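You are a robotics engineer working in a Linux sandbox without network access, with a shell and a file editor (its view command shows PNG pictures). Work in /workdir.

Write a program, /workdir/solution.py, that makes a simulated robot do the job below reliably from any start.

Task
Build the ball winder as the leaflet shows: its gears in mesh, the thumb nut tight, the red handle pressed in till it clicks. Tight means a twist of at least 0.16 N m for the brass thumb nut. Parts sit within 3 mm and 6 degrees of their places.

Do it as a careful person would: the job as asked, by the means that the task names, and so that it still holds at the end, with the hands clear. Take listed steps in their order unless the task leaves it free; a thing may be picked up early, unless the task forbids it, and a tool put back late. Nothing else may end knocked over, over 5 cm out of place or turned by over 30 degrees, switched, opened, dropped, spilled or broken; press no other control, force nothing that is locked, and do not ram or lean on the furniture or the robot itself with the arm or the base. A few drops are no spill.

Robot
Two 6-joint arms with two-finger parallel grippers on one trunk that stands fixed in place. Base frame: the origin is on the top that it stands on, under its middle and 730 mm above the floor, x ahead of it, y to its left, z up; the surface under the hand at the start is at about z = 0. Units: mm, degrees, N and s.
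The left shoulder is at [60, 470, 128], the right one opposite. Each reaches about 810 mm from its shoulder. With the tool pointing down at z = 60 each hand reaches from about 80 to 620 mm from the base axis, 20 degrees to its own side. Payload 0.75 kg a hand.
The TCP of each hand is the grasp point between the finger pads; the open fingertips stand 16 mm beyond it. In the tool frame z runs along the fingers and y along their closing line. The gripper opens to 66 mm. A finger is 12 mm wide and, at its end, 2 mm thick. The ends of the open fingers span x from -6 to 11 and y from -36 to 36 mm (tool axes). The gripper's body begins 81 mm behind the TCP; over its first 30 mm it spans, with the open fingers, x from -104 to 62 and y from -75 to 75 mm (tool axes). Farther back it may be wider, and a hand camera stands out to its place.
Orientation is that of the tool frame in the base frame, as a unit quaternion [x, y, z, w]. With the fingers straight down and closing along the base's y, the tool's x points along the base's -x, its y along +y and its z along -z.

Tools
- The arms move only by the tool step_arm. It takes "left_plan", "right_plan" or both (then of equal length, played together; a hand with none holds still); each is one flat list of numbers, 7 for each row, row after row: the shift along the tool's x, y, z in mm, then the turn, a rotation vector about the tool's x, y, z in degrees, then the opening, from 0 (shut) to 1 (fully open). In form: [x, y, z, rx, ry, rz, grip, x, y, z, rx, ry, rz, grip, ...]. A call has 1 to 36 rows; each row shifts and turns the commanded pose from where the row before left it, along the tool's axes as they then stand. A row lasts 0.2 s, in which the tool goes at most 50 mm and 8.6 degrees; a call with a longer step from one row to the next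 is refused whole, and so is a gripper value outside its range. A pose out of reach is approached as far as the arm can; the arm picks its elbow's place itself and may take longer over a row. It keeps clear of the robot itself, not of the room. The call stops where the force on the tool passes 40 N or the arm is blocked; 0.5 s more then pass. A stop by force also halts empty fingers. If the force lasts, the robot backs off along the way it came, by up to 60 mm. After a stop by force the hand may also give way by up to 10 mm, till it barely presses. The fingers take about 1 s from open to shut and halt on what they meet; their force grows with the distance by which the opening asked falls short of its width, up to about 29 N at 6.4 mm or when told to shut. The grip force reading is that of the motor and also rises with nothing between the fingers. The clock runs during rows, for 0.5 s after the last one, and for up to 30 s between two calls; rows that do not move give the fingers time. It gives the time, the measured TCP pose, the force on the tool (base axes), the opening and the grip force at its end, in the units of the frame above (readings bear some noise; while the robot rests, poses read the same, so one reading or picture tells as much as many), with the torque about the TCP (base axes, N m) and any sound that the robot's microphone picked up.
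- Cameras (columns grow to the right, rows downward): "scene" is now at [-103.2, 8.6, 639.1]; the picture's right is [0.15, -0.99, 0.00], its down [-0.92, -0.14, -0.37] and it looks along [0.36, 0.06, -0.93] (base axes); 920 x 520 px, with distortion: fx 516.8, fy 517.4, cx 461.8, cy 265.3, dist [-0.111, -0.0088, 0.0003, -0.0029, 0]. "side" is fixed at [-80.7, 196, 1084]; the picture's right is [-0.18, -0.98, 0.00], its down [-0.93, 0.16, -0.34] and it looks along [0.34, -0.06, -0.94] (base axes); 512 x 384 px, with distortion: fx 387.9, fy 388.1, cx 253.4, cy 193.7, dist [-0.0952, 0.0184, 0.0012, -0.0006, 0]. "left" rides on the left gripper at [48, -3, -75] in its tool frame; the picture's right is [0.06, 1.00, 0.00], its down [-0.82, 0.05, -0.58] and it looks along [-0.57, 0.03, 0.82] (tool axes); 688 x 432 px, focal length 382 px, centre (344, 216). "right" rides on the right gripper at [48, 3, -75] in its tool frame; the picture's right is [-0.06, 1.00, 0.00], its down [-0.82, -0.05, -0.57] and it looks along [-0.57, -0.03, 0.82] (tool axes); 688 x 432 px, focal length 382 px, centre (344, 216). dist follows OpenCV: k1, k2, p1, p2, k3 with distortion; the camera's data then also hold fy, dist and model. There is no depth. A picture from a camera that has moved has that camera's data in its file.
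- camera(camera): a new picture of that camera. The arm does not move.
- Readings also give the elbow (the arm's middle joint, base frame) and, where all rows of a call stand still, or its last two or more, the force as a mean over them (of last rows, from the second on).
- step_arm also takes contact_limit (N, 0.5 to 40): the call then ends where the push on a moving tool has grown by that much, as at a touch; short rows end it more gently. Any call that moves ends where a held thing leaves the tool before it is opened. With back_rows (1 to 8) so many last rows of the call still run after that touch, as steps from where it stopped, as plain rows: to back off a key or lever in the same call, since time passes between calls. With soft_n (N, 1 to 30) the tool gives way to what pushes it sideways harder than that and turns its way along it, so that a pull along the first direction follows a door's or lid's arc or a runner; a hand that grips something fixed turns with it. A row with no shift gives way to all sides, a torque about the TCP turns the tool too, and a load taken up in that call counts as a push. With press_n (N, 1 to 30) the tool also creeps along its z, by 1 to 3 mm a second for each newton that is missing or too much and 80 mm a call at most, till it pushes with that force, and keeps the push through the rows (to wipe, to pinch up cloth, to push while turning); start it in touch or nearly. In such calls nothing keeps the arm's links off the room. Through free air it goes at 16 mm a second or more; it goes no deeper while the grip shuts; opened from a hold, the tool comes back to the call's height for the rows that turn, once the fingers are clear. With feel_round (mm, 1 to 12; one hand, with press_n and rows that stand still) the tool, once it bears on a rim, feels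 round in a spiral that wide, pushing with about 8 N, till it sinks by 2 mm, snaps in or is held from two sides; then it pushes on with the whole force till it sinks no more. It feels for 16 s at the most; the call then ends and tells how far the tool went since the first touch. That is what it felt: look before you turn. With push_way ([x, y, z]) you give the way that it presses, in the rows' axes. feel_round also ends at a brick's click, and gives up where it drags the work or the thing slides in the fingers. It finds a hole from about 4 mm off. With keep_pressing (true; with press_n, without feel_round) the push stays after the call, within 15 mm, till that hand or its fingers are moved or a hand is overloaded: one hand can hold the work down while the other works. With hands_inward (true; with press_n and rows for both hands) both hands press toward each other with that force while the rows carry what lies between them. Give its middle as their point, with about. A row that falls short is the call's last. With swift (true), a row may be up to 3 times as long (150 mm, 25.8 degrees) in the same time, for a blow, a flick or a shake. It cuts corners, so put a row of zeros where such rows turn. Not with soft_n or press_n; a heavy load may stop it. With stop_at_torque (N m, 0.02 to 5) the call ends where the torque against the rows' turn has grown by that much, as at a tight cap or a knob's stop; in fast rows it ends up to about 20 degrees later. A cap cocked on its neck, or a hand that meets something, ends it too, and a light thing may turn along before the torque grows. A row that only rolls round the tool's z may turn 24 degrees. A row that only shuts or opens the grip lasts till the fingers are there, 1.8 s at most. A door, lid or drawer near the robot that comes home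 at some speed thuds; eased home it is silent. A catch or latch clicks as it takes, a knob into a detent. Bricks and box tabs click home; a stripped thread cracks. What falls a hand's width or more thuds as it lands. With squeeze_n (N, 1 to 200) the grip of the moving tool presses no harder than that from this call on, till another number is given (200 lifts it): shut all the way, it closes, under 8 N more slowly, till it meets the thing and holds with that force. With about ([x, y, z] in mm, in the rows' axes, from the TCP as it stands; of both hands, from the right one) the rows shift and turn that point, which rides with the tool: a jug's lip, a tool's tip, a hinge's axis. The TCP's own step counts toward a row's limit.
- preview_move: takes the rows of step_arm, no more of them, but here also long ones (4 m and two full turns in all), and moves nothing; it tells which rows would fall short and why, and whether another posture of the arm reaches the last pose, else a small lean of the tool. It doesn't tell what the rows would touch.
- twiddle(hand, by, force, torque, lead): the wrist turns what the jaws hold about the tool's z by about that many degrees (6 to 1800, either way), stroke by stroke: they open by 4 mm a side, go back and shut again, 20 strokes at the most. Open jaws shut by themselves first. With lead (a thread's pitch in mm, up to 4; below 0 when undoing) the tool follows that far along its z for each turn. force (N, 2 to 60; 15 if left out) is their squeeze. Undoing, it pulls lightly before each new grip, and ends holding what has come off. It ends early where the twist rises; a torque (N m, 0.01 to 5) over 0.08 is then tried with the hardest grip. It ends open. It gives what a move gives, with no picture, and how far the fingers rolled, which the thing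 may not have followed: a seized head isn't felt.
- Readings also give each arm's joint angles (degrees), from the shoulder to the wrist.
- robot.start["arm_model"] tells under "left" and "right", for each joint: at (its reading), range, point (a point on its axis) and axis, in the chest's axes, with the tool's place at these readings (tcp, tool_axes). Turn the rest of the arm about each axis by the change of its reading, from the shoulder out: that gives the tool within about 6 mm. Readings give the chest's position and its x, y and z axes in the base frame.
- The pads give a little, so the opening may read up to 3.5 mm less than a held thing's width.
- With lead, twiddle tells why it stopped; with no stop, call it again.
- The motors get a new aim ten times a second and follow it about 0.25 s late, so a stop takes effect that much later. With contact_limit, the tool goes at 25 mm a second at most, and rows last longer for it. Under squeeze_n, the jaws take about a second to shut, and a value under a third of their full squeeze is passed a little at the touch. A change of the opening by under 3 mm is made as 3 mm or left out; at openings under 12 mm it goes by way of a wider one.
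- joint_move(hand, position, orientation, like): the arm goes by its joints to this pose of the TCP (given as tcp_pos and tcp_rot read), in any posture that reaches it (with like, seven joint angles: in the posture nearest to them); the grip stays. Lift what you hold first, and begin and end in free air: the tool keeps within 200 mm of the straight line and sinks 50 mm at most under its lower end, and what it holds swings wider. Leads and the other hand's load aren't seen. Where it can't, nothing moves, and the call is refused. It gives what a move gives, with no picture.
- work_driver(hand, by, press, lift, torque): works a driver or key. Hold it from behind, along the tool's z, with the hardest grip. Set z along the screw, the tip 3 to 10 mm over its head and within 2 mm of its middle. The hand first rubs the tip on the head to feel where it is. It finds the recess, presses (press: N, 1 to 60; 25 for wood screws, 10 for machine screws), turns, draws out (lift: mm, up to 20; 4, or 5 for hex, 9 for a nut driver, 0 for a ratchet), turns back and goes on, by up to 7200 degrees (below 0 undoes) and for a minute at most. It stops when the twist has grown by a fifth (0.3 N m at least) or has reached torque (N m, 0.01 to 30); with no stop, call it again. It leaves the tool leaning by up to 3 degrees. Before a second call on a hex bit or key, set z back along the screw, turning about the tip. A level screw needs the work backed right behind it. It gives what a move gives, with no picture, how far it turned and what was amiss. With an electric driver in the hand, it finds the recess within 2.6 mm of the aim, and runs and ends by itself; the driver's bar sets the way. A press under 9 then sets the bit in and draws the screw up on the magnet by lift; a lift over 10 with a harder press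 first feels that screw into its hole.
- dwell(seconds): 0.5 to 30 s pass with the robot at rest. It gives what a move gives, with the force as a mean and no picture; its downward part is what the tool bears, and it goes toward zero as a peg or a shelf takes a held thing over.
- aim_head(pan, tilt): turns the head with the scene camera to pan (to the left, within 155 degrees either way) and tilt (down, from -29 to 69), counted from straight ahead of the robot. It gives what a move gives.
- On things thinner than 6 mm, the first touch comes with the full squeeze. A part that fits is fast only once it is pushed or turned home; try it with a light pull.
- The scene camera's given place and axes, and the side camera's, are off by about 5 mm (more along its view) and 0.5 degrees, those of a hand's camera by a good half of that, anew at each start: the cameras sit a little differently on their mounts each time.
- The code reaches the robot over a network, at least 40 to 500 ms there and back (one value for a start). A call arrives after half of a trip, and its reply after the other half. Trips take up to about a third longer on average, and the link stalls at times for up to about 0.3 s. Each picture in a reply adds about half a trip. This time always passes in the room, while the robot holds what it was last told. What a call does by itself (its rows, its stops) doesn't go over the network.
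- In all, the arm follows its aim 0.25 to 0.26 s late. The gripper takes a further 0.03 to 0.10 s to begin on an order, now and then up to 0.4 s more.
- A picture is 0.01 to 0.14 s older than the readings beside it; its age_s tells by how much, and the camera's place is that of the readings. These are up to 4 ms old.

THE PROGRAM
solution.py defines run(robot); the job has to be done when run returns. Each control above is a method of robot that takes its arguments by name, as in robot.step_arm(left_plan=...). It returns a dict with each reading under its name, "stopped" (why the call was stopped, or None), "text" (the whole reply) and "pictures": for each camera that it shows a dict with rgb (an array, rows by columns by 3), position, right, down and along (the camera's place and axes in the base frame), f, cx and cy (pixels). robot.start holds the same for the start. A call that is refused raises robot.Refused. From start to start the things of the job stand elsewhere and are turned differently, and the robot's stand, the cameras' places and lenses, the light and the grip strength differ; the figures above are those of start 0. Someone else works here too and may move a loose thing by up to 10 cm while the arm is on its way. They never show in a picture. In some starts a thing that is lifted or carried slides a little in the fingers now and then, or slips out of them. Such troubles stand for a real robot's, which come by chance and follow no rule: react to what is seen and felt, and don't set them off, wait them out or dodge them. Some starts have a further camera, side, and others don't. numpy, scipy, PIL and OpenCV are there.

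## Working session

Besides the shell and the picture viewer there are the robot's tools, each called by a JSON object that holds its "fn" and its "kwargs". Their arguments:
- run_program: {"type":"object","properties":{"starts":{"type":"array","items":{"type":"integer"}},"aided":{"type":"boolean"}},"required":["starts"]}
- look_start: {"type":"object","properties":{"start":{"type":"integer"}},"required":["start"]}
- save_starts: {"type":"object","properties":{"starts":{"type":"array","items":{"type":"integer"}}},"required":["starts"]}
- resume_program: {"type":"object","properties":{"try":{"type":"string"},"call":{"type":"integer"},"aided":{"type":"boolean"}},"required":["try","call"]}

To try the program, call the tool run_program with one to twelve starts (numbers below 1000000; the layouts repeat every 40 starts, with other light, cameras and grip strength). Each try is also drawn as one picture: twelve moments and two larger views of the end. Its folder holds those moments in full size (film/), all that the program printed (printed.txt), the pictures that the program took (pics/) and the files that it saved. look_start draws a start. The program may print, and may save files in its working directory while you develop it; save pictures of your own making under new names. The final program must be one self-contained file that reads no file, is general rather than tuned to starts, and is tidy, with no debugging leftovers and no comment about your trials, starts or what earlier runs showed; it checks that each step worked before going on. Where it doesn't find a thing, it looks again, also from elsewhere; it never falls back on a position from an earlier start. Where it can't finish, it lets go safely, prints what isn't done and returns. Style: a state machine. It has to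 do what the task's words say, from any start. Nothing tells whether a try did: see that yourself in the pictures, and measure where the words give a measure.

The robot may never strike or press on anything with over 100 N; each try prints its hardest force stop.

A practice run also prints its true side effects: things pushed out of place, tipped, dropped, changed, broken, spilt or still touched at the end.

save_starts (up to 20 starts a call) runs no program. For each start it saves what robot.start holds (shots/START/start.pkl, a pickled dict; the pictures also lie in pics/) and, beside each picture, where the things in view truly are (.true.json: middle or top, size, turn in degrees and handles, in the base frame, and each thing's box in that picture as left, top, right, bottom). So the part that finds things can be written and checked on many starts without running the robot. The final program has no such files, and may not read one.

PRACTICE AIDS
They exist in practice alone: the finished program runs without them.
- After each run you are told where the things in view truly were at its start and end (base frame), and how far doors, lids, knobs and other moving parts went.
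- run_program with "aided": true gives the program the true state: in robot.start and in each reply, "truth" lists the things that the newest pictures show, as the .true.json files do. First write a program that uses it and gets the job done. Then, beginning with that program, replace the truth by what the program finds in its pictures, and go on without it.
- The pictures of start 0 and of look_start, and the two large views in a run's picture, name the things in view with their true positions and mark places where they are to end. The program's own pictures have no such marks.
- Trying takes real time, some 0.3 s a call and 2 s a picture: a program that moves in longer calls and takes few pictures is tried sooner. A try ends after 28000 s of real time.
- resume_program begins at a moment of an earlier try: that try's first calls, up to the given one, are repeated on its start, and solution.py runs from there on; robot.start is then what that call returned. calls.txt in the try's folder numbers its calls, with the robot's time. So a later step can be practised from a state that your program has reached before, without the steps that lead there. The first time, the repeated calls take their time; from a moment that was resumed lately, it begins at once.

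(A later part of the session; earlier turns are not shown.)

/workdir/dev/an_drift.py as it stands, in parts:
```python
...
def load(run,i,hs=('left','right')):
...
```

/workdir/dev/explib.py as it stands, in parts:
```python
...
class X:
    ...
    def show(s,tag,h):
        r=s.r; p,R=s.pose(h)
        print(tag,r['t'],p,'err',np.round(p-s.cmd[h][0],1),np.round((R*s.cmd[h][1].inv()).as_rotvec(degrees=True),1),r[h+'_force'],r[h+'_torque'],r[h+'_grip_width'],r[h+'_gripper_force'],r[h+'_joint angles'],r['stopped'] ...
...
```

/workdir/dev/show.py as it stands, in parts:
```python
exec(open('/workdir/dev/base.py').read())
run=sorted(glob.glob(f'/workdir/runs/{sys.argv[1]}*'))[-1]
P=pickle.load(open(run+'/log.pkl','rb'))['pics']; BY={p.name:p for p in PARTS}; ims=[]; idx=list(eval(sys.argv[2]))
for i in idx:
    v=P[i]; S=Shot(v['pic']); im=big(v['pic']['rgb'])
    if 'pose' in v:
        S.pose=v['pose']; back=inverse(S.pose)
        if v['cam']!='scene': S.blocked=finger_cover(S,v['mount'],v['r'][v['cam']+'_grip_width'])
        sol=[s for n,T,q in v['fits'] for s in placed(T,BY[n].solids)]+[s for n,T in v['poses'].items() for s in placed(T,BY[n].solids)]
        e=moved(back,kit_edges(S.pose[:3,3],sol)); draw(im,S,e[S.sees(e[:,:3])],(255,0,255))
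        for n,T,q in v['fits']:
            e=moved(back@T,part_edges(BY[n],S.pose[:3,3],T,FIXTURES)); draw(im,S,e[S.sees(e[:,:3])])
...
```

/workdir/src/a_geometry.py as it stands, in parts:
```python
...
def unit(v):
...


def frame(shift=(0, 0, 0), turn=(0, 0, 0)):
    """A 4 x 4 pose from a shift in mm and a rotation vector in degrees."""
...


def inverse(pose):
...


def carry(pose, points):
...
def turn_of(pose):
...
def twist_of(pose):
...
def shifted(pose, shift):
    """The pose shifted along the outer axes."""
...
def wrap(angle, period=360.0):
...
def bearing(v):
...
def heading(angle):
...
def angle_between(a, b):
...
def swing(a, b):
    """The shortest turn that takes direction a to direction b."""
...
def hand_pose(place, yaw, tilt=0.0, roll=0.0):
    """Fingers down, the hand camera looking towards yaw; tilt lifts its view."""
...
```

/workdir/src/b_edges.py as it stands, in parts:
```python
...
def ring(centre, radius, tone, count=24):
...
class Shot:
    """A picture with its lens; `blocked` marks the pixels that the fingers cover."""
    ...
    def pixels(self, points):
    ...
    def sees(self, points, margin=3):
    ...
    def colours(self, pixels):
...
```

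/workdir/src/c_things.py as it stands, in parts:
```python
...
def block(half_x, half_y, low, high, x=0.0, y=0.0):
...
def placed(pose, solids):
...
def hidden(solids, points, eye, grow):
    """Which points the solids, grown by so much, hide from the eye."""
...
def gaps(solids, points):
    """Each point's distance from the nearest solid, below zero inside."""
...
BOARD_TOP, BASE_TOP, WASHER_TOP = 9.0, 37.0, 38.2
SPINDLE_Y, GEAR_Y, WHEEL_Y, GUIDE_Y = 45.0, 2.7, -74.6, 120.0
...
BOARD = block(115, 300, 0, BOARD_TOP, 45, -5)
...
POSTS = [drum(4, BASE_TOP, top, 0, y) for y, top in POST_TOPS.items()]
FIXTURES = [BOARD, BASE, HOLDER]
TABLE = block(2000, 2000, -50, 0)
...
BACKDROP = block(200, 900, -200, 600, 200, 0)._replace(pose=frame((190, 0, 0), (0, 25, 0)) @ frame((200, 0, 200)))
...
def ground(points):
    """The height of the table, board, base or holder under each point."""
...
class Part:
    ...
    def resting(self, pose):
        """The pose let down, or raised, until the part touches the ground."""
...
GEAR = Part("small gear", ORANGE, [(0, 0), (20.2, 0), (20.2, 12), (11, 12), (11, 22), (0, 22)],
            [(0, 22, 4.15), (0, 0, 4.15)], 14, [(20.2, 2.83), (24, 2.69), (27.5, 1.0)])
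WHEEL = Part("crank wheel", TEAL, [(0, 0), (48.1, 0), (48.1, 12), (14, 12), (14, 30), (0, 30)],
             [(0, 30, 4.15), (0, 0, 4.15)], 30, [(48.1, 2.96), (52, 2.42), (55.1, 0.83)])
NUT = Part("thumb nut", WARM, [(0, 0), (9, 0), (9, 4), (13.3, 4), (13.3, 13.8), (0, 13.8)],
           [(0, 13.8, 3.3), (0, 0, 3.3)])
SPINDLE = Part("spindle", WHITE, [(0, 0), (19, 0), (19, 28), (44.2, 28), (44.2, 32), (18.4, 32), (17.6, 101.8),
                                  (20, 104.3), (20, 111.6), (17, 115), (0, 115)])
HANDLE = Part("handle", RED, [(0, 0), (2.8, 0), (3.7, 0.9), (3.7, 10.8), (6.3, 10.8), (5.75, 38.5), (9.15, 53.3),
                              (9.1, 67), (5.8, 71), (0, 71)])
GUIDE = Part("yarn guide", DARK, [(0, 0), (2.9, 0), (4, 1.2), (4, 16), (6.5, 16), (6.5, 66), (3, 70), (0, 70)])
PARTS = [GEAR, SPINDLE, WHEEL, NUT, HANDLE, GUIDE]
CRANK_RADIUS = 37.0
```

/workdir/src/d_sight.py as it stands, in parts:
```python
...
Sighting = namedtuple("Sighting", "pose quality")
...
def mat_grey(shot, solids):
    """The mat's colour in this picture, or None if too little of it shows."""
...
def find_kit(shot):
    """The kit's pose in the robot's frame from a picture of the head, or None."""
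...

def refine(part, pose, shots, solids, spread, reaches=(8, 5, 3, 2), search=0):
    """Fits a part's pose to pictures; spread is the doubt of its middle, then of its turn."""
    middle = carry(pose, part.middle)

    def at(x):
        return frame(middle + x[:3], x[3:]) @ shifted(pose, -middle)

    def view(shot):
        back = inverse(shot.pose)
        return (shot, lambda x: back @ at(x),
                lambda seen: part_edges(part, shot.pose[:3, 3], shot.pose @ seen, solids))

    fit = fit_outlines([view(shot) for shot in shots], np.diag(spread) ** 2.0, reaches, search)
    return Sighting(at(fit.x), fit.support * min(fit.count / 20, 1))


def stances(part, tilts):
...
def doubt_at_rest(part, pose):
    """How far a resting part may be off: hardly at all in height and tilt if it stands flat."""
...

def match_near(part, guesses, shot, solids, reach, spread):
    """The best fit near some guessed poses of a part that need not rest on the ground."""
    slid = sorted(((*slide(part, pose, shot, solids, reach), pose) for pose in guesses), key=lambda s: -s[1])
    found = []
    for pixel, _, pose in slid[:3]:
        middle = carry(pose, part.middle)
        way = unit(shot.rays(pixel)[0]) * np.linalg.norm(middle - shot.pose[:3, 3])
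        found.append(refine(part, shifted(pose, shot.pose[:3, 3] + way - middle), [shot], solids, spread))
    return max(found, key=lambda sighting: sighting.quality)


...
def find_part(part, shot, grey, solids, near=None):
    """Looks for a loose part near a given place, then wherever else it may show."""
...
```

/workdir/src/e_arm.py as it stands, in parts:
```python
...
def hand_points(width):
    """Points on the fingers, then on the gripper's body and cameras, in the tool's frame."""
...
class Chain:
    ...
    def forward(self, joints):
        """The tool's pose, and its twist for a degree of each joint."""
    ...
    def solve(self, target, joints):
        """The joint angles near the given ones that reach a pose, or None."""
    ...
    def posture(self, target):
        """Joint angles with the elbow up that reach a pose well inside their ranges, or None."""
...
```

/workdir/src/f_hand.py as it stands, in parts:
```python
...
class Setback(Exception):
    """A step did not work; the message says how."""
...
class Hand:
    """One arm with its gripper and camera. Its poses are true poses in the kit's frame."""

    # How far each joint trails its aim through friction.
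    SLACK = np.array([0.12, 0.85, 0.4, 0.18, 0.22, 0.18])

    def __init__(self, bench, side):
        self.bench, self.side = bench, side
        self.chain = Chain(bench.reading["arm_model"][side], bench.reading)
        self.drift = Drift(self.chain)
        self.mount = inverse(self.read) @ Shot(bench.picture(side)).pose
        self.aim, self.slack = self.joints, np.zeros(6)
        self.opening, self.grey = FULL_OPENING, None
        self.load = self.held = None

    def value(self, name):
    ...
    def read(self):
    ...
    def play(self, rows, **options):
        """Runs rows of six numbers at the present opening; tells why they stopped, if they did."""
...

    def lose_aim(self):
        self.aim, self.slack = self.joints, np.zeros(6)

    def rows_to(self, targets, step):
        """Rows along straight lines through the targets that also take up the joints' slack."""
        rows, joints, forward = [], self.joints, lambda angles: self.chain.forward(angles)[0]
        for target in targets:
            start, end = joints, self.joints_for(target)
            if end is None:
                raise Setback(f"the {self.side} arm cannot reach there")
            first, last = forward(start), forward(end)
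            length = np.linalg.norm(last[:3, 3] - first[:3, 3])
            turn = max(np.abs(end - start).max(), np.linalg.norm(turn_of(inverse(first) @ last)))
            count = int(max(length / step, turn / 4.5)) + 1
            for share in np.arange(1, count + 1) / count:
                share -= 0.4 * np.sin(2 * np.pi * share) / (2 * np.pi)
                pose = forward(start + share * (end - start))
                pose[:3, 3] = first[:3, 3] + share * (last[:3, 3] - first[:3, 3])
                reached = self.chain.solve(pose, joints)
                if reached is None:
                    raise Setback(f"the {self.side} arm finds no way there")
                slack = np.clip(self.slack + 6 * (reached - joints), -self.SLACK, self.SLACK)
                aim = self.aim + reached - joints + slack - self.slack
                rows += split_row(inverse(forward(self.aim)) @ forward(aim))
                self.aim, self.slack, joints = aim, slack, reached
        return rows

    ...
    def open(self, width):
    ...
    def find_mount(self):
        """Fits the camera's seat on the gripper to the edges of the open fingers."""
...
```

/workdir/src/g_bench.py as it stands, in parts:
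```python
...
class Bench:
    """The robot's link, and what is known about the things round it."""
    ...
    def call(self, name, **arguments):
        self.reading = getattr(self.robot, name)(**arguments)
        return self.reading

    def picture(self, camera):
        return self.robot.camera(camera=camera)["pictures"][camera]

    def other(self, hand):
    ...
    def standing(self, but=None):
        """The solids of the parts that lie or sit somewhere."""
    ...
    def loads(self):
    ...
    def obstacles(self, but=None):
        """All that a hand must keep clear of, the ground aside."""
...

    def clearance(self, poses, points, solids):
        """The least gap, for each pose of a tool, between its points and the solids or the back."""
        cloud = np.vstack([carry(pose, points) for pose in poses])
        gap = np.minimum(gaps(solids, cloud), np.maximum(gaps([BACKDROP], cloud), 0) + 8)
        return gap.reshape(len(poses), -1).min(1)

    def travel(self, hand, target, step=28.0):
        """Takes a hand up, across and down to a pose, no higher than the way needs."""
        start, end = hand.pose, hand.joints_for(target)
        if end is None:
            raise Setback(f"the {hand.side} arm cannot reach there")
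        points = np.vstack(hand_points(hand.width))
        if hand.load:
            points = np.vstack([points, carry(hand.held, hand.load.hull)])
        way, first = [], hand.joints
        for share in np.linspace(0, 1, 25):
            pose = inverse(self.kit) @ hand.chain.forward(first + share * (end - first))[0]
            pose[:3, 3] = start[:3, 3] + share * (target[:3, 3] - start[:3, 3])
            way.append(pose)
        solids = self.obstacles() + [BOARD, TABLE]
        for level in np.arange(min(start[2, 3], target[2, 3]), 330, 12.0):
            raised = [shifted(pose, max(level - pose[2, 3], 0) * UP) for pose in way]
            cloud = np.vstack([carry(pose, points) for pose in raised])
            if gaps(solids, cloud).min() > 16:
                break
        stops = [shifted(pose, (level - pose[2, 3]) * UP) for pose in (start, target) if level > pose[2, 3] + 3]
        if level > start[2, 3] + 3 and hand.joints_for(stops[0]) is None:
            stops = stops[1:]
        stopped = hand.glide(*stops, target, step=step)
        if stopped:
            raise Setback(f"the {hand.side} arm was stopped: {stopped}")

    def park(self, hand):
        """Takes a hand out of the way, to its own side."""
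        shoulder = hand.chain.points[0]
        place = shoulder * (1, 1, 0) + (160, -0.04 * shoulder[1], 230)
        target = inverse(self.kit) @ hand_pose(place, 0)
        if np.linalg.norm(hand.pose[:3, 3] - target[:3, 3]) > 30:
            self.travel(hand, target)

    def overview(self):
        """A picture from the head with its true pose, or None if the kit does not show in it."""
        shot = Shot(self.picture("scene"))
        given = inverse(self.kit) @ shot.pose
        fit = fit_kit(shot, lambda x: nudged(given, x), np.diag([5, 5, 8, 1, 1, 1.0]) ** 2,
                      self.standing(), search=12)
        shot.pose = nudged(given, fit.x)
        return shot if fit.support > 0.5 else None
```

```bash
cd /workdir; python3 - <<'E'
def sub(p,a,b):
    s=open(p).read(); assert s.count(a)==1,(p,a,s.count(a)); open(p,'w').write(s.replace(a,b))
# spread along chosen axes
sub('src/d_sight.py','''def refine(part, pose, shots, solids, spread, reaches=(8, 5, 3, 2), search=0):
    """Fits a part's pose to pictures; spread is the doubt of its middle, then of its turn."""
    middle = carry(pose, part.middle)

    def at(x):
        return frame(middle + x[:3], x[3:]) @ shifted(pose, -middle)
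''','''def refine(part, pose, shots, solids, spread, axes=np.eye(3)):
    """Fits a part's pose to pictures; spread is the doubt of its middle, then of its turn, along the axes."""
    middle = carry(pose, part.middle)

    def at(x):
        return frame(middle + axes @ x[:3], axes @ x[3:]) @ shifted(pose, -middle)
''')
sub('src/d_sight.py',"np.diag(spread) ** 2.0, reaches, search)","np.diag(spread) ** 2.0)")
sub('src/d_sight.py',"def match_near(part, guesses, shot, solids, reach, spread):","def match_near(part, guesses, shot, solids, reach, spread, axes=np.eye(3)):")
sub('src/d_sight.py',"way - middle), [shot], solids, spread))","way - middle), [shot], solids, spread, axes))")
s=open('src/d_sight.py').read()+'''

def find_crank_hole(wheel, shot, solids):
    """The wheel's pose turned by whole teeth so that its x axis points at the handle's hole."""
    found, eye = [], shot.pose[:3, 3]
    for tooth in range(WHEEL.teeth):
        pose = wheel @ frame(turn=(0, 0, tooth * 360 / WHEEL.teeth))
        inner, outer = (carry(pose, ring((CRANK_RADIUS, 0, WHEEL_FACE), radius, ANY, 12)[:, :3]) for radius in (2.5, 7))
        if np.all(shot.sees(carry(inverse(shot.pose), inner)) & ~hidden(solids + placed(pose, WHEEL.core[1:]), inner, eye, 1)):
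            inside, around = (np.log(shot.colours(shot.pixels(points)) + 10) for points in (inner, outer))
            found.append(Sighting(pose, float(np.median(np.linalg.norm(around - np.median(inside, 0), axis=1)))))
    return max(found, key=lambda sighting: sighting.quality, default=Sighting(wheel, 0.0))
'''
open('src/d_sight.py','w').write(s)
sub('src/c_things.py',"CRANK_RADIUS = 37.0","GUIDE.solids.append(block(13, 2.5, 70, 104))\nCRANK_RADIUS, WHEEL_FACE = 37.0, 12.0")
# slack grows with the reach
sub('src/f_hand.py','''    # How far each joint trails its aim through friction.
    SLACK = np.array([0.12, 0.85, 0.4, 0.18, 0.22, 0.18])

''','')
sub('src/f_hand.py','''    def lose_aim(self):
        self.aim, self.slack = self.joints, np.zeros(6)
''','''    def lose_aim(self):
        """Starts afresh from the readings, as after a push along the tool."""
        self.aim = self.joints
        jacobian = self.chain.forward(self.aim)[1]
        self.slack = self.play_at(self.read) * np.clip(20 * np.linalg.solve(jacobian, (0, 0, 1, 0, 0, 0)), -1, 1)

    def play_at(self, pose):
        """How far each joint trails its aim through friction, which grows with the reach."""
        reach = np.linalg.norm((carry(pose, (0, 0, -100)) - self.chain.points[0])[:2])
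        return np.array([0.12, max(0.0027 * (reach - 100), 0.3), 0.4, 0.18, 0.22, 0.18])
''')
sub('src/f_hand.py',"slack = np.clip(self.slack + 6 * (reached - joints), -self.SLACK, self.SLACK)","slack = np.clip(self.slack + 6 * (reached - joints), -self.play_at(pose), self.play_at(pose))")
sub('src/g_bench.py','''        self.reading = getattr(self.robot, name)(**arguments)
        return self.reading''','''        try:
            self.reading = getattr(self.robot, name)(**arguments)
        except self.robot.Refused as refusal:
            raise Setback(f"{name} was refused: {refusal}") from refusal
        return self.reading''')
s=open('src/g_bench.py').read()
a=s.index("    def clearance("); b=s.index("    def travel(")
s=s[:a]+s[b:]
open('src/g_bench.py','w').write(s)
E
cat > src/h_plans.py <<'E'
# ---------------------------------------------------------------- planning grasps and seats

# The fingers close on a part at height z of its axis, which then lies at (x, 0, depth) in the tool's frame.
Hold = namedtuple("Hold", "z x depth width")
TOP_HOLDS = {GEAR: Hold(19, 2, 11, 22), SPINDLE: Hold(108, 2, 0, 40), WHEEL: Hold(23, 2, 8, 28),
             NUT: Hold(9, 0, 11, 26.6), HANDLE: Hold(60, 2, 5, 18.3), GUIDE: Hold(56, 2, 6, 13)}
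SIDE_HOLDS = {SPINDLE: Hold(62, 2, 3, 36), HANDLE: Hold(25, 3, 11.5, 12), GUIDE: Hold(27, 3, 11.5, 13)}
CLEAR_OPENING = 20.0

# Where a part's foot ends, and how far above that it first meets its post or hole.
Seat = namedtuple("Seat", "place rise")
SEATS = {GEAR: Seat((0, GEAR_Y, WASHER_TOP), 21.3), SPINDLE: Seat((0, SPINDLE_Y, WASHER_TOP), 51.3),
         WHEEL: Seat((0, WHEEL_Y, WASHER_TOP), 43.8), NUT: Seat((0, WHEEL_Y, WASHER_TOP + WHEEL.height), 13.8),
         HANDLE: Seat((-CRANK_RADIUS, WHEEL_Y, WASHER_TOP + 1.2), 10.8), GUIDE: Seat((0, GUIDE_Y, 21.0), 16.0)}
SPINS = {WHEEL: (180,), GUIDE: (0, 180)}
GUIDE_STAND = frame((105, 245, 11))

Grasp = namedtuple("Grasp", "hand pose hold")


def grasp_pose(pose, hold, spin, lean):
    """The tool on a part: lean turns it about its closing line, from along the part's axis."""
    return (pose @ frame(hold.z * UP, (0, 0, spin)) @ frame(turn=(0, lean, 0))
            @ np.diag([-1.0, 1, -1, 1]) @ frame((-hold.x, 0, -hold.depth)))


def backed(pose, distance):
    return pose @ frame(-distance * UP)


def tilt_of(tool):
    return angle_between(tool[:3, 2], -UP)


def crowding(poses, width, solids):
    """A cost for each pose of the tool that grows as it comes near the solids, the ground or the backdrop."""
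    fingers, body = hand_points(width)

    def least(points, things):
        return gaps(things, np.vstack([carry(pose, points) for pose in poses])).reshape(len(poses), -1).min(1)

    def short(gap, wanted):
        return np.maximum(wanted - gap, 0)

    return (short(least(fingers, solids), 6) ** 2 + 8 * short(least(fingers, [BOARD, TABLE]), 1.5) ** 2
            + short(least(body, solids + [BOARD, TABLE]), 20) ** 2 / 8
            + short(least(np.vstack([fingers, body]), [BACKDROP]), 10) / 2)


def strain(hand, poses):
    """A cost for reaching all these poses; infinite if one is out of reach."""
    cost = 0.0
    for pose in poses:
        joints = hand.chain.posture(hand.bench.kit @ pose)
        if joints is None:
            return np.inf
        cost = max(cost, max(70 - joints[2], 0) / 4 + max(abs(joints[5]) - 120, 0) / 8 + (joints[5] / 90) ** 2)
    return cost


def cheapest(options, extra):
    """The option of least cost and that cost, of (cost, option) pairs; extra(option) adds to each."""
    best, least = None, np.inf
    for cost, option in sorted(options, key=lambda pair: pair[0]):
        if cost >= least:
            break
        cost += extra(option)
        if cost < least:
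            best, least = option, cost
    return best, least


def seat_of(bench, part):
    """The place of a part's foot in the finished winder."""
    if part is HANDLE:
        return carry(bench.poses[WHEEL], (CRANK_RADIUS, 0, 0)) * (1, 1, 0) + SEATS[part].place[2] * UP
    return np.array(SEATS[part].place, float)


def plan_seat(bench, hand, part, held, spins=None):
    """The pose in which a part held like this is best seated, and its cost."""
    seats = [frame(seat_of(bench, part), (0, 0, spin)) for spin in spins or SPINS.get(part, range(0, 360, 20))]
    tools = [seat @ inverse(held) for seat in seats]
    solids = [solid for solid in bench.obstacles(but=part) if gaps([solid], seats[0][None, :3, 3] + UP)[0] > 0]
    costs = crowding(tools, TOP_HOLDS[part].width + CLEAR_OPENING, solids) + tilt_of(tools[0]) ** 2 / 40
    above = (SEATS[part].rise + 25) * UP
    return cheapest(zip(costs, seats),
                    lambda seat: strain(hand, [seat @ inverse(held), shifted(seat, above) @ inverse(held)]))


def seat_costs(bench, part):
    """For each hand, the cost of seating a part that it holds from the top."""
    held = inverse(grasp_pose(np.eye(4), TOP_HOLDS[part], 0, 0))
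    return {hand: plan_seat(bench, hand, part, held, range(0, 360, 45))[1] for hand in bench.hands}


def grasp_options(part, pose):
    """Tool poses that close across the part's axis and point about down, each with its hold and lean."""
    up = pose[2, :3]
    level = bearing(up) if up[2] < 0.9995 else 0.0
    for spin in (0, 180) if part is GUIDE and up[2] > 0.9 else level + np.arange(0, 360, 15):
        plumb = bearing((up[2], up @ heading(spin)))
        leans = [(TOP_HOLDS[part], 0.0)]
        if part in SIDE_HOLDS:
            leans += [(SIDE_HOLDS[part], plumb + more) for more in (0, 20, -20) if 65 < abs(plumb + more) < 115]
        elif 10 < abs(plumb) < 60:
            leans += [(TOP_HOLDS[part], share * plumb) for share in (0.35, 0.7, 1)]
        for hold, lean in leans:
            tool = grasp_pose(pose, hold, spin, lean)
            if tilt_of(tool) < 42:
                yield tool, hold, lean


def plan_grasp(bench, part, before=None):
    """The best way to take a part with its seat in mind; before is a grasp to stay near."""
    pose, solids, seating = bench.poses[part], bench.obstacles(but=part), seat_costs(bench, part)
    options, relay = [], 40.0
    for tool, hold, lean in grasp_options(part, pose):
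        cost = crowding([tool, backed(tool, 25)], hold.width + CLEAR_OPENING, solids).max() + tilt_of(tool) ** 2 / 60
        for hand in bench.hands:
            if hold is not TOP_HOLDS[part]:
                route = min(seating[bench.other(hand)], relay) + abs(abs(lean) - 90) / 10
            else:
                route = relay + abs(lean) / 10 if lean else min(seating[hand], relay)
            if before:
                route += np.linalg.norm(turn_of(inverse(before.pose) @ tool)) / 8 + 20 * (hand is not before.hand)
            options.append((cost + route, Grasp(hand, tool, hold)))

    def extra(grasp):
        cost = strain(grasp.hand, [grasp.pose, backed(grasp.pose, 50)])
        if part in SPINS and grasp.hold is TOP_HOLDS[part] and cost < np.inf:
            cost += min(plan_seat(bench, grasp.hand, part, inverse(grasp.pose) @ pose)[1], relay)
        return cost

    grasp, cost = cheapest(options, extra)
    if cost > 160:
        raise Setback(f"there is no way to grasp the {part.name}")
    return grasp


def plan_meeting(bench, giver):
    """Where in the air the giver should hold its part, and the other hand's grasp on it from the top."""
    part, taker = giver.load, bench.other(giver)
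    hold, solids, options = TOP_HOLDS[part], bench.obstacles(), []
    side = np.sign(taker.chain.points[0, 1])
    closing = bearing(giver.held[1, :2])
    place = carry(inverse(bench.kit), (215, 0, 0)) + (0, -25, 165 + part.radius)
    for way in (0, 25, -25, 50, -50):
        for tilt in (45, 30, 60):
            axis = frame(place, (0, 0, side * 90 + way)) @ frame(turn=(0, tilt, 0))
            for spin in range(0, 360, 30):
                pose = axis @ frame(-hold.z / 2 * UP, (0, 0, spin))
                tool = pose @ inverse(giver.held)
                if tilt_of(tool) > 65:
                    continue
                for grasp in (grasp_pose(pose, hold, closing + more, 0) for more in (0, 180)):
                    cost = (tilt_of(tool) ** 2 + tilt ** 2) / 200 + crowding([tool, grasp], 40, solids).sum()
                    options.append((cost, (tool, grasp)))
    meeting, _ = cheapest(options, lambda pair: strain(giver, [pair[0], backed(pair[0], 50)])
                          + strain(taker, [pair[1], backed(pair[1], 60)]))
    if meeting is None:
        raise Setback("the hands cannot meet")
    return meeting[0], Grasp(taker, meeting[1], hold)


def plan_rest(bench, hand):
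    """A free place on the mat, near both arms, and the pose of the tool that sets its load down there."""
    part, solids, options = hand.load, bench.obstacles(), []
    plumb = hand_pose((0, 0, 0), 0)
    lean = angle_between((plumb @ hand.held)[:3, 2], UP)
    stance = UP if lean < 60 else unit((plumb @ hand.held)[:3, 2] * (1, 1, 0)) if lean < 125 else -UP
    level = turn_of(swing((plumb @ hand.held)[:3, 2], stance))
    tool = frame(turn=level * min(1, 25 / max(np.linalg.norm(level), 1))) @ plumb
    middle = carry(inverse(bench.kit), (0, 0, 0))[1]
    for x in (95, 110, 125):
        for y in range(-200, 201, 25):
            for yaw in range(0, 360, 45):
                pose = frame(turn=(0, 0, yaw)) @ tool @ hand.held
                pose = part.resting(shifted(pose, (x, middle + y, 0) - carry(pose, part.middle)))
                hull = carry(pose, part.hull)
                room = min(gaps(solids, hull).min(), gaps([TABLE], hull).min() + 200 * (np.ptp(ground(hull)) == 0))
                options.append((max(30 - room, 0) ** 2 / 8 + abs(y) / 5, pose @ inverse(hand.held)))
    width = hand.width + CLEAR_OPENING
    tool, _ = cheapest(options, lambda pose: crowding([pose], width, solids)[0] + strain(hand, [pose, backed(pose, 50)]))
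    if tool is None:
        raise Setback(f"there is no place to set the {part.name} down")
    return tool
E
cat > src/i_job.py <<'E'
# ---------------------------------------------------------------- the job

class Job:
    """The state machine: each state is a method that does one step and returns the next state."""

    def __init__(self, robot):
        self.bench = Bench(robot)
        self.todo = list(PARTS)
        self.setbacks = dict.fromkeys(PARTS, 0)
        self.calibrated = []
        self.grasp = self.seat = None

    @property
    def part(self):
        return self.todo[0]

    @property
    def hand(self):
        return self.grasp.hand

    @property
    def height(self):
        """How far the held part's foot is above its seat."""
        return (self.hand.pose @ self.hand.held)[2, 3] - self.seat[2, 3]

    def run(self):
        state = self.clear_view
        while state:
            try:
                state = state()
            except Setback as setback:
                print(f"{state.__name__}: {setback}")
                return

    # -- finding out where things are

    def clear_view(self):
        bench = self.bench
        for hand in bench.hands:
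            x, _, z = hand.read[:3, 3]
            hand.glide(shifted(hand.read, (min(240 - x, 0), 0, max(250 - z, 0))), bench.parking(hand))
        bench.call("aim_head", pan=0, tilt=67)
        bench.kit = find_kit(Shot(bench.picture("scene")))
        bench.poses[GUIDE] = GUIDE_STAND
        return self.survey

    def survey(self):
        bench = self.bench
        for hand in bench.hands:
            bench.park(hand)
        shot = bench.overview()
        grey = mat_grey(shot, FIXTURES)
        for part in self.todo:
            if part is not GUIDE:
                seen = find_part(part, shot, grey, FIXTURES)
                bench.poses[part] = seen.pose
        bench.poses[WHEEL] = find_crank_hole(bench.poses[WHEEL], shot, []).pose
        return self.choose

    def choose(self):
        if not self.todo:
            return self.finish
        self.grasp = plan_grasp(self.bench, self.part)
        self.bench.park(self.bench.other(self.hand))
        self.calibrate(self.hand)
        if self.part is WHEEL:
            self.inspect(self.hand, GEAR)
        return self.approach

    def calibrate(self, hand):
        """Teaches a hand, from three views of the base, where it and its camera truly are."""
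        if hand in self.calibrated:
            return
        side = 1 if hand is self.bench.left else -1
        level = 165 if GEAR in self.todo or SPINDLE in self.todo else 190
        hand.opening = FULL_OPENING
        for y, yaw in ((75, -80), (30, -10), (0, -150)):
            self.bench.travel(hand, hand_pose((0, side * y, level), side * yaw))
            if y == 75:
                hand.mount = hand.find_mount().pose
            hand.look()
        self.calibrated.append(hand)

    def inspect(self, hand, part):
        """Looks at a seated gear from near by, to know how its teeth stand."""
        bench = self.bench
        bench.travel(hand, hand_pose((0, WHEEL_Y + 10, 125), 90))
        shot = hand.look()
        guesses = [shifted(stance, SEATS[part].place) for stance in stances(part, [0])]
        seen = match_near(part, guesses, shot, bench.standing(but=part) + POSTS, 2, (0.5, 0.5, 0.5, 0.5, 0.5, 8))
        bench.poses[part] = seen.pose

    # -- taking a part

    def approach(self):
        bench, part = self.bench, self.part
        for distance in (55, 22):
            hand = self.hand
            hand.opening = self.grasp.hold.width + CLEAR_OPENING
            if distance == 55:
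                bench.travel(hand, backed(self.grasp.pose, distance + 25 * (part is GUIDE)))
            else:
                hand.glide(backed(self.grasp.pose, distance))
                hand.settle(backed(self.grasp.pose, distance), across=2, along=4, tries=2)
            shot, pose = hand.look(), bench.poses[part]
            solids = FIXTURES + bench.standing(but=part)
            seen = match_near(part, [pose], shot, solids, 6, doubt_at_rest(part, pose))
            if seen.quality < 0.6 and part is not GUIDE:
                seen = max(seen, find_part(part, shot, hand.grey, solids, pose[:3, 3]), key=lambda s: s.quality)
            if seen.quality < 0.4:
                raise Setback(f"the {part.name} is not where it was")
            if part is WHEEL:
                seen = find_crank_hole(seen.pose, shot, solids)
            bench.poses[part] = seen.pose
            self.grasp = plan_grasp(bench, part, self.grasp)
        return self.take

    def take(self):
        hand, part = self.hand, self.part
        hand.glide(backed(self.grasp.pose, 22))
        hand.glide(self.grasp.pose, step=8)
        hand.settle(self.grasp.pose, across=1.2, along=1.6)
        self.close(self.grasp, self.bench.poses.pop(part))
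        hand.glide(shifted(hand.pose, 30 * UP), step=12)
        self.check_load(hand)
        return self.route

    def close(self, grasp, pose):
        hand = grasp.hand
        hand.open(0)
        if not -5 < hand.width - grasp.hold.width < 3:
            raise Setback(f"the fingers missed the {self.part.name}")
        hand.load, hand.held = self.part, inverse(hand.pose) @ pose
        hand.held[1, 3] -= carry(hand.held, grasp.hold.z * UP)[1]

    def check_load(self, hand):
        """Measures how the part lies in the fingers."""
        part = hand.load
        if hand.width < self.grasp.hold.width - 6:
            raise Setback(f"the {part.name} slipped out")
        shot = hand.look()
        seen = match_near(part, [hand.pose @ hand.held], shot, FIXTURES + self.bench.standing(), 5,
                          (2, 1, 2, 1.5, 4, 4), hand.pose[:3, :3])
        if seen.quality < 0.35:
            raise Setback(f"the {part.name} does not show in the fingers")
        hand.held = inverse(hand.pose) @ seen.pose

    def route(self):
        bench, hand, part = self.bench, self.hand, self.part
        if self.grasp.hold is not TOP_HOLDS[part]:
            return self.hand_over if seat_costs(bench, part)[bench.other(hand)] < 40 else self.set_down
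        self.seat, cost = plan_seat(bench, hand, part, hand.held)
        return self.align if cost < 40 else self.set_down

    def hand_over(self):
        bench, giver, part = self.bench, self.hand, self.part
        offer, grasp = plan_meeting(bench, giver)
        taker = grasp.hand
        bench.travel(giver, offer)
        self.check_load(giver)
        pose, seen_as = giver.pose @ giver.held, inverse(offer @ giver.held) @ grasp.pose
        taker.opening = grasp.hold.width + CLEAR_OPENING + 6
        bench.travel(taker, backed(pose @ seen_as, 70))
        for distance in (45, 22):
            taker.glide(backed(pose @ seen_as, distance))
            taker.settle(backed(pose @ seen_as, distance), across=2, along=4, tries=2)
            seen = match_near(part, [pose], taker.look(), [], 12, (4, 4, 4, 3, 3, 3))
            if seen.quality < 0.35:
                raise Setback(f"the {taker.side} hand does not see the {part.name}")
            pose = seen.pose
        taker.glide(pose @ seen_as, step=8)
        taker.settle(pose @ seen_as, across=1.0, along=2)
        self.close(grasp, pose)
        self.grasp = grasp
        giver.load = None
        giver.open(giver.width + CLEAR_OPENING + 6)
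        giver.glide(backed(giver.pose, 50), step=14)
        bench.park(giver)
        self.check_load(taker)
        return self.route

    def set_down(self):
        bench, hand, part = self.bench, self.hand, self.part
        tool = plan_rest(bench, hand)
        bench.travel(hand, shifted(tool, 25 * UP))
        hand.glide(shifted(tool, -UP), step=8)
        hand.settle(shifted(tool, -UP), across=3, along=2, tries=2)
        self.let_go()
        return self.choose

    def let_go(self):
        hand, part = self.hand, self.part
        self.bench.poses[part] = hand.pose @ hand.held
        hand.load = None
        hand.open(self.grasp.hold.width + CLEAR_OPENING)
        hand.glide(backed(hand.pose, 75 if part is GUIDE else 45), step=14)

    # -- fitting a part

    def tool_at(self, height, turn=0.0):
        return self.seat @ frame(height * UP, turn * UP) @ inverse(self.hand.held)

    def align(self):
        hand, rise = self.hand, SEATS[self.part].rise
        if self.part is WHEEL:
            self.seat = meshed(self.seat, self.bench.poses[GEAR])
        self.bench.travel(hand, self.tool_at(rise + 18))
        self.check_load(hand)
        hand.glide(self.tool_at(rise + 6), step=8)
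        self.check_load(hand)
        hand.settle(self.tool_at(rise + 4), hand.held[:3, 3], across=0.7, along=3)
        return self.enter

    def enter(self):
        hand, rise = self.hand, SEATS[self.part].rise
        hand.glide(self.tool_at(rise - 6), step=3)
        if self.part is NUT:
            self.check_load(hand)
            return self.screw
        for _ in range(4):
            if self.height < rise - 3:
                break
            hand.glide(self.tool_at(self.height - 3), step=1.5)
        self.check_load(hand)
        if self.height > rise - 2.5:
            hand.play([np.zeros(6)] * 3, press_n=6, feel_round=4)
            self.check_load(hand)
        if self.height > rise - 2.5:
            raise Setback(f"the {self.part.name} does not go in")
        return self.press if self.part in (HANDLE, GUIDE) else self.lower

    def lower(self):
        hand = self.hand
        hand.glide(self.tool_at(0), step=6)
        for turn in (0, 3, -3, 8, -8, 20, -20, 0):
            if self.height < 8:
                break
            hand.glide(self.tool_at(self.height - 1, turn))
        hand.glide(self.tool_at(-1), step=6)
        self.check_load(hand)
        return self.release

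    def screw(self):
        hand = self.hand
        for _ in range(5):
            reply = self.bench.call("twiddle", hand=hand.side, by=1800, torque=0.25, lead=1.0)
            hand.lose_aim()
            hand.opening = hand.width
            if self.height < 2:
                break
        return self.release

    def press(self):
        hand = self.hand
        for force in (10, 18, 26):
            hand.play([np.zeros(6)] * 8, press_n=force)
            self.check_load(hand)
            if self.height < 1:
                break
        return self.release

    def release(self):
        self.let_go()
        return self.verify

    def verify(self):
        bench, part = self.bench, self.part
        solids = FIXTURES + POSTS + bench.standing(but=part)
        seen = match_near(part, [bench.poses[part]], self.hand.look(), solids, 4, (1, 1, 4, 2, 2, 4))
        bench.poses[part] = seen.pose
        self.todo.pop(0)
        return self.choose

    def finish(self):
        for hand in self.bench.hands:
            self.bench.park(hand)


def meshed(wheel, gear):
    """The wheel's pose turned by less than half a tooth so that its teeth fall between the gear's."""
    towards = bearing(gear[:3, 3] - wheel[:3, 3])
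    tooth = (bearing(gear[:3, 0]) - towards - 180) * GEAR.teeth / 360
    spin = towards + (0.5 - tooth) * 360 / WHEEL.teeth
    return wheel @ frame(turn=wrap(spin - bearing(wheel[:3, 0]), 360 / WHEEL.teeth) * UP)


def run(robot):
    Job(robot).run()
E
python3 - <<'E'
def sub(p,a,b):
    s=open(p).read(); assert s.count(a)==1,(p,a,s.count(a)); open(p,'w').write(s.replace(a,b))
p='/workdir/src/g_bench.py'; s=open(p).read()
a=s.index("    def park("); b=s.index("    def overview(")
s=s[:a]+'''    def parking(self, hand):
        shoulder = hand.chain.points[0]
        return inverse(self.kit) @ hand_pose(shoulder * (1, 0.96, 0) + (160, 0, 240), 0)

    def park(self, hand):
        """Takes a hand out of the way, to its own side."""
        if np.linalg.norm(hand.pose[:3, 3] - self.parking(hand)[:3, 3]) > 40:
            self.travel(hand, self.parking(hand))

'''+s[b:]
open(p,'w').write(s)
E
cat > dev/dbg.py <<'E'
# instrumentation for development runs (exec'd after the sources)
import traceback, functools
LOG=[]; PICS=[]; _tf=open('trace.txt','w'); NCALL=[0]; CHECK={}; T0=time.time(); DEPTH=[0]
def say(*a): print(*a,file=_tf,flush=True)
_call=Bench.call; _pic=Bench.picture; _look=Hand.look
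def call(self,name,**k):
    r=_call(self,name,**k); NCALL[0]+=1
    LOG.append((name,k,{a:b for a,b in r.items() if a not in('pictures',)},NCALL[0]))
    extra=[l for l in r['text'].split('\n') if not l.startswith(('t:','left_','right_','left joints','right joints','chest','head','truth'))]
    if extra or r['stopped']: say(f'   [{NCALL[0]} t={r["t"]}]',name,{a:b for a,b in k.items() if 'plan' not in a},r['stopped'],' / '.join(extra)[:600])
    return r
def picture(self,cam):
    r=self.robot.camera(camera=cam); NCALL[0]+=1; p=r['pictures'][cam]
    PICS.append(dict(cam=cam,pic=p,r={a:b for a,b in self.reading.items() if a not in('pictures','text')},truth=r.get('truth'),call=NCALL[0],poses={q.name:T for q,T in self.poses.items()},kit=self.kit,fits=[])); return p
def look(self):
    before=self.pose; s=_look(self); PICS[-1].update(pose=s.pose,mount=self.mount,anchored=s.anchored,load=self.load and self.load.name,held=self.held,tool=self.pose,blocked=s.blocked)
    d=twist_of(inverse(before)@self.pose)
    say(f'   [{NCALL[0]}] pic {len(PICS)-1} {self.side[0]} {"" if s.anchored else "LOOSE"} d={np.linalg.norm(d[:3]):.1f}/{np.linalg.norm(d[3:]):.1f} at',self.pose[:3,3].round(1),'w',self.width); return s
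_over=Bench.overview
def overview(self,*a,**k):
    s=_over(self,*a,**k)
    if s is not None: PICS[-1]['pose']=s.pose
    say(f'   [{NCALL[0]}] pic {len(PICS)-1} overview',s is not None); return s
Bench.call=call; Bench.picture=picture; Hand.look=look; Bench.overview=overview
def note(part,s,tag=''):
    if s.pose is None: say('     ',tag,part.name,'none'); return
    PICS[-1]['fits'].append((part.name,s.pose,s.quality))
    say('     ',tag,part.name,'q%.2f'%s.quality,s.pose[:3,3].round(1),'tilt %.1f'%angle_between(s.pose[:3,2],UP),'yaw %.1f'%bearing(s.pose[:3,0]))
def _noting(name,partof):
    f=globals()[name]
    def g(*a,**k):
        DEPTH[0]+=1
        try: s=f(*a,**k)
        finally: DEPTH[0]-=1
        if not DEPTH[0]: note(partof(a),s,name[:9])
        return s
    globals()[name]=g
_noting('match_near',lambda a:a[0]); _noting('find_part',lambda a:a[0]); _noting('find_crank_hole',lambda a:WHEEL)
_glide=Hand.glide; VERBOSE=[False]
def glide(self,*t,**k):
    s=_glide(self,*t,**k)
    if VERBOSE[0] or STATE[0] in('enter','lower','press','screw','mesh'):
        pt=self.held[:3,3] if self.load else np.zeros(3)
        say(f'   [{NCALL[0]}] glide to',carry(t[-1],pt).round(1),'miss',(carry(self.pose,pt)-carry(t[-1],pt)).round(1),(t[-1][:3,:3]@turn_of(inverse(t[-1])@self.pose)).round(1),'F',self.value('force'))
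    return s
Hand.glide=glide
_settle=Hand.settle
def settle(self,T,point=(0,0,0),**k):
    n=NCALL[0]; ok=_settle(self,T,point,**k); off=inverse(T)@self.pose
    say(f'   [{NCALL[0]}] settle {NCALL[0]-n}x',ok,(carry(off,point)-point).round(1)); return ok
Hand.settle=settle
STATE=['']
def freeze(job):
    def enc(v):
        if isinstance(v,Part): return ('@part',v.name)
        if isinstance(v,Hand): return ('@hand',v.side)
        if isinstance(v,Hold): return ('@hold',tuple(v))
        if isinstance(v,Grasp): return ('@grasp',[enc(x) for x in v])
        if isinstance(v,list): return [enc(x) for x in v]
        if isinstance(v,dict): return ('@dict',[(enc(a),enc(b)) for a,b in v.items()])
        return v
    b=job.bench
    return pickle.dumps(dict(job=enc({k:v for k,v in vars(job).items() if k!='bench'}),kit=b.kit,poses=enc(b.poses),start=START[0],
        hands=[(enc({k:v for k,v in vars(h).items() if k not in('bench','chain','drift')}),{k:v for k,v in vars(h.drift).items() if k!='chain'}) for h in b.hands]))
def thaw(job,blob):
    b=job.bench; d=pickle.loads(blob); holds=[h for name,table in globals().items() if name.endswith('_HOLDS') for h in table.values()]
    def dec(v):
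        if isinstance(v,tuple) and len(v)==2 and isinstance(v[0],str):
            if v[0]=='@part': return [p for p in PARTS if p.name==v[1]][0]
            if v[0]=='@hand': return getattr(b,v[1])
            if v[0]=='@hold': return min(holds,key=lambda h:np.abs(np.array(h)-v[1]).sum())
            if v[0]=='@grasp': return Grasp(*[dec(x) for x in v[1]])
            if v[0]=='@dict': return {dec(a):dec(c) for a,c in v[1]}
        if isinstance(v,list): return [dec(x) for x in v]
        return v
    vars(job).update(dec(d['job'])); b.kit=d['kit']; b.poses=dec(d['poses'])
    for h,(a,c) in zip(b.hands,d['hands']): vars(h).update(dec(a)); vars(h.drift).update(c)
START=[None]; STOP=[None]
def _state(name):
    f=getattr(Job,name)
    @functools.wraps(f)
    def g(self):
        if STOP[0] and STOP[0](self,name): raise KeyboardInterrupt
        STATE[0]=name; CHECK[(NCALL[0],name)]=freeze(self)
        say(f'== {name} [{NCALL[0]}] t={self.bench.reading["t"]} real={time.time()-T0:.0f}',self.todo[0].name if self.todo else '',self.grasp.hand.side if self.grasp else '')
        try: return f(self)
        except Setback as e: say('   SETBACK',e); raise
    setattr(Job,name,g)
import inspect
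for _n,_f in list(vars(Job).items()):
    if inspect.isfunction(_f) and not _n.startswith('_') and _n not in('run','let_go') and _f.__code__.co_argcount==1: _state(_n)
def save():
    for p in PICS: p['pic']=dict(p['pic'],rgb=cv2.imencode('.png',p['pic']['rgb'])[1]); p.pop('blocked',None)
    pickle.dump(dict(log=LOG,pics=PICS,check=CHECK),open('log.pkl','wb'))
def dev_run(robot,resume=None,then=None):
    try:
        if resume:
            run_,call_,name=resume; blob=pickle.load(open(glob.glob(f'/workdir/runs/{run_}*/log.pkl')[0],'rb'))['check'][(call_,name)]
            START[0]=pickle.loads(blob)['start']
            class R:
                start=START[0]; Refused=robot.Refused
                def camera(s,camera): return dict(pictures={camera:START[0]['pictures'][camera]})
            job=Job(R()); job.bench.robot=robot; job.bench.reading=robot.start; thaw(job,blob); NCALL[0]=call_; del PICS[:]
            if then: then(job)
            else: job.run(getattr(job,name))
        else:
            START[0]=dict(robot.start,pictures={k:dict(v,rgb=v['rgb'][:8,:8]) for k,v in robot.start['pictures'].items()})
            Job(robot).run()
    except KeyboardInterrupt: pass
    except Exception: say(traceback.format_exc()); print(traceback.format_exc()[-600:])
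    finally: save()
E
python3 - <<'E'
def sub(p,a,b):
    s=open(p).read(); assert s.count(a)==1,(p,a,s.count(a)); open(p,'w').write(s.replace(a,b))
sub('/workdir/src/i_job.py','''    def run(self):
        state = self.clear_view
''','''    def run(self, state=None):
        state = state or self.clear_view
''')
sub('/workdir/dev/show.py',"v=P[i]; S=","v=P[i]; v['pic']['rgb']=cv2.imdecode(v['pic']['rgb'],1) if v['pic']['rgb'].ndim<3 else v['pic']['rgb']; S=")
E
cat > dev/t_plan.py <<'E'
exec(open('/workdir/dev/base.py').read())
class R:
    Refused=Exception
    def __init__(s,i): s.start=start(i)
    def camera(s,camera): return dict(pictures={camera:s.start['pictures'][camera]})
for i in eval(sys.argv[1]):
    b=Bench(R(i)); S=Shot(b.picture('scene')); b.kit=find_kit(S); S=b.overview(); grey=mat_grey(S,FIXTURES); b.poses[GUIDE]=GUIDE_STAND
    for p in PARTS[:-1]: b.poses[p]=find_part(p,S,grey,FIXTURES).pose
    h=find_crank_hole(b.poses[WHEEL],S,[]); b.poses[WHEEL]=h.pose
    row=f'{i:2d} hole q{h.quality:.2f}'; t=time.time()
    for p in PARTS:
        try: g=plan_grasp(b,p)
        except Setback as e: row+=f' | {e}'; continue
        held=inverse(g.pose)@b.poses[p]; c=crowding([g.pose],g.hold.width+CLEAR_OPENING,b.obstacles(but=p))[0]; del b.poses[p]
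        row+=f' |{g.hand.side[0]} t{tilt_of(g.pose):.0f} c{c:.0f}'
        g.hand.load,g.hand.held,hand=p,held,g.hand
        if g.hold is not TOP_HOLDS[p]:
            if seat_costs(b,p)[b.other(hand)]>=40: row+=' RELAY'; plan_rest(b,hand)
            tool,g2=plan_meeting(b,hand); row+=f' meet{tilt_of(tool):.0f}/{tilt_of(g2.pose):.0f}'; held=inverse(g2.pose)@tool@held; hand=g2.hand
        seat,cost=plan_seat(b,hand,p,held); row+=f' s{cost:.0f}'
        if cost>=40: row+=' RELAY'; plan_rest(b,g.hand); seat=frame(seat_of(b,p),(0,0,180))
        g.hand.load=None; b.poses[p]=seat
    print(row,f'{time.time()-t:.0f}s',flush=True)
E
(python3 dev/t_plan.py "range(0,20)" > /tmp/p1 2>&1 & python3 dev/t_plan.py "range(20,40)" > /tmp/p2 2>&1; wait; cat /tmp/p1 /tmp/p2)
```

```text
 0 hole q1.53 |r t0 c0 s2 |l t0 c0 s0 |r t0 c0 s0 |r t0 c0 s0 |l t20 c1 meet35/30 s0 |l t0 c0 s14 2s
 1 hole q1.52 |l t0 c0 s0 |l t0 c0 s0 |r t0 c0 s2 |r t0 c0 s0 |r t0 c20 meet41/45 s4 |l t0 c0 s14 2s
 2 hole q1.59 |l t0 c0 s0 |l t0 c0 s0 |r t0 c0 s1 |l t0 c0 s4 |r t0 c0 meet56/45 s4 |l t0 c0 s14 1s
 3 hole q1.56 |l t0 c0 s0 |l t0 c0 s0 |r t0 c0 s0 |r t0 c0 s0 |l t0 c0 meet43/30 s0 |l t0 c0 s14 2s
 4 hole q0.94 |r t0 c0 s1 |l t0 c0 s0 |r t0 c0 s0 |l t0 c0 s4 |l t0 c20 meet42/45 s1 |l t0 c0 s14 2s
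 5 hole q1.63 |l t0 c0 s0 |l t0 c0 s0 |r t0 c0 s0 |l t0 c0 s4 |r t0 c5 meet44/45 s4 |l t0 c0 s14 2s
 6 hole q1.52 |l t0 c0 s0 |l t0 c0 s0 |r t0 c0 s0 |r t0 c0 s0 | there is no way to grasp the handle |l t0 c0 s14 1s
 7 hole q1.37 |l t0 c0 s0 |l t0 c0 s0 |r t0 c0 s0 |r t0 c0 s0 |l t20 c57 meet59/45 s0 |l t0 c0 s14 1s
 8 hole q1.61 |l t0 c0 s0 |l t0 c0 s0 |r t0 c0 s0 |r t0 c0 s0 |l t0 c0 meet42/45 s1 |l t0 c0 s14 1s
 9 hole q1.27 |l t0 c0 s0 |l t0 c0 s0 |r t0 c0 s0 |r t0 c2 s0 |l t0 c7 meet38/45 s2 |l t0 c0 s14 1s
10 hole q1.53 |l t0 c0 s1 |l t0 c0 s2 |r t0 c0 s0 |l t0 c1 sinf RELAY |l t0 c145 meet41/45 s0 |l t0 c0 s14 2s
11 hole q1.29 |l t0 c0 s0 |l t0 c0 s0 |r t0 c0 s1 |r t0 c0 s0 |l t0 c29 meet40/45 s0 |l t0 c0 s14 1s
12 hole q1.66 |l t0 c0 s0 |l t0 c0 s0 |r t0 c0 s0 |r t0 c0 s0 |l t20 c5 meet37/30 s1 |l t0 c0 s14 2s
13 hole q1.78 |l t0 c0 s0 |l t0 c0 s0 |r t0 c0 s2 |r t0 c1 s0 |l t0 c8 meet40/45 s3 |l t0 c0 s14 1s
14 hole q1.35 |l t0 c0 s0 |l t0 c0 s0 |r t0 c0 s0 |r t0 c2 s0 |r t0 c0 meet41/45 s4 |l t0 c0 s14 1s
15 hole q1.50 |l t0 c0 s0 |l t0 c0 s0 |r t8 c0 s0 |r t13 c0 s24 |l t20 c45 meet36/30 s0 |l t0 c0 s14 2s
16 hole q1.69 |l t0 c0 s0 |l t0 c0 s0 |r t0 c0 s0 |r t0 c0 s0 |l t0 c0 meet42/45 s1 |l t0 c0 s14 2s
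17 hole q1.50 |l t0 c0 s0 |l t0 c0 s0 |r t0 c0 s0 |r t0 c0 s0 |l t15 c110 meet41/45 s0 |l t0 c0 s14 1s
18 hole q1.52 |r t17 c16 s2 |l t0 c0 s0 |r t0 c0 s1 |r t0 c0 s0 |l t0 c152 meet39/45 s0 |l t0 c0 s14 2s
19 hole q1.65 |r t0 c0 s2 |l t0 c0 s0 |r t0 c0 s0 |r t0 c0 s0 |l t0 c0 meet43/45 s0 |l t0 c0 s14 2s
20 hole q1.53 |l t0 c0 s0 |l t0 c0 s0 |r t0 c0 s0 |r t0 c0 s0 |l t0 c0 meet44/45 s7 |l t0 c0 s14 1s
21 hole q1.39 |l t0 c0 s0 |l t0 c0 s0 |r t0 c0 s1 |r t0 c1 s0 |l t0 c2 meet43/45 s0 |l t0 c0 s14 1s
22 hole q1.51 |l t0 c0 s0 |l t0 c0 s1 |r t0 c0 s1 |l t0 c1 sinf RELAY |l t20 c7 meet48/60 s0 |l t0 c0 s14 2s
23 hole q1.75 |r t0 c0 s1 |l t0 c0 s0 |r t0 c0 s1 |r t0 c0 s0 |l t0 c0 meet41/45 s1 |l t0 c0 s14 2s
24 hole q1.64 |l t0 c0 s0 |l t0 c0 s1 |r t0 c0 s1 |r t0 c0 s0 |r t15 c4 meet32/45 s12 |l t0 c0 s14 2s
25 hole q1.49 |r t0 c0 s0 |l t0 c0 s1 |r t8 c0 s0 |r t0 c0 s0 |l t0 c22 meet52/30 s0 |l t0 c0 s14 2s
26 hole q1.54 |l t0 c0 s0 |l t0 c0 s0 |r t0 c0 s0 |l t0 c0 s5 |l t0 c10 meet44/45 s0 |l t0 c0 s14 2s
27 hole q1.65 |l t0 c0 s0 |l t0 c0 s0 |r t0 c0 s0 |l t0 c0 s5 |l t0 c0 meet43/45 s0 |l t0 c0 s14 1s
28 hole q1.68 |l t0 c0 s0 |l t0 c0 s0 |r t0 c0 s0 |r t0 c0 s0 |r t14 c6 meet44/30 s3 |l t0 c0 s14 1s
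29 hole q1.47 |l t0 c0 s0 |l t0 c0 s0 |r t0 c0 s0 |r t0 c0 s0 |r t0 c17 meet38/45 s4 |l t0 c0 s14 1s
30 hole q1.63 |r t0 c0 s1 |l t0 c0 s0 |r t0 c0 s0 |r t0 c0 s0 |l t0 c0 meet49/30 s1 |l t0 c0 s14 2s
31 hole q1.69 |l t0 c1 s0 |l t0 c0 s2 |r t0 c0 s0 |r t0 c0 s0 |l t0 c14 meet35/45 s0 |l t0 c0 s14 2s
32 hole q1.04 |l t19 c18 s0 |l t0 c0 s0 |r t9 c0 s0 |l t0 c0 s3 | there is no way to grasp the handle |l t0 c0 s14 1s
33 hole q1.62 |l t0 c0 s0 |l t0 c0 s0 |r t0 c0 s0 |r t0 c0 s0 |l t0 c17 meet48/30 s0 |l t0 c0 s14 2s
34 hole q1.29 |l t0 c0 s0 |l t0 c0 s0 |r t0 c0 s2 |r t0 c0 s0 |l t25 c21 meet35/30 s0 |l t0 c0 s14 1s
35 hole q1.19 |l t0 c0 s0 |l t0 c0 s0 |r t0 c0 s0 |l t0 c11 s3 |l t20 c6 meet48/60 s0 |l t0 c0 s14 1s
36 hole q1.59 |l t0 c0 s0 |l t0 c0 s0 |r t0 c0 s0 |l t0 c1 s3 |l t20 c4 meet58/45 s0 |l t0 c0 s14 1s
37 hole q1.61 |r t19 c18 s1 |l t0 c0 s0 |r t0 c0 s0 |r t0 c0 s0 |l t0 c0 meet41/45 s1 |l t0 c0 s14 2s
38 hole q1.48 |l t0 c0 s1 |l t0 c0 s2 |r t0 c0 s0 |r t0 c0 s0 |l t20 c16 meet43/60 s0 |l t0 c0 s14 1s
39 hole q0.90 |r t0 c0 s1 |l t0 c0 s0 |r t0 c0 s0 |l t0 c1 s4 |l t0 c0 meet58/45 s1 |l t0 c0 s14 2s
```

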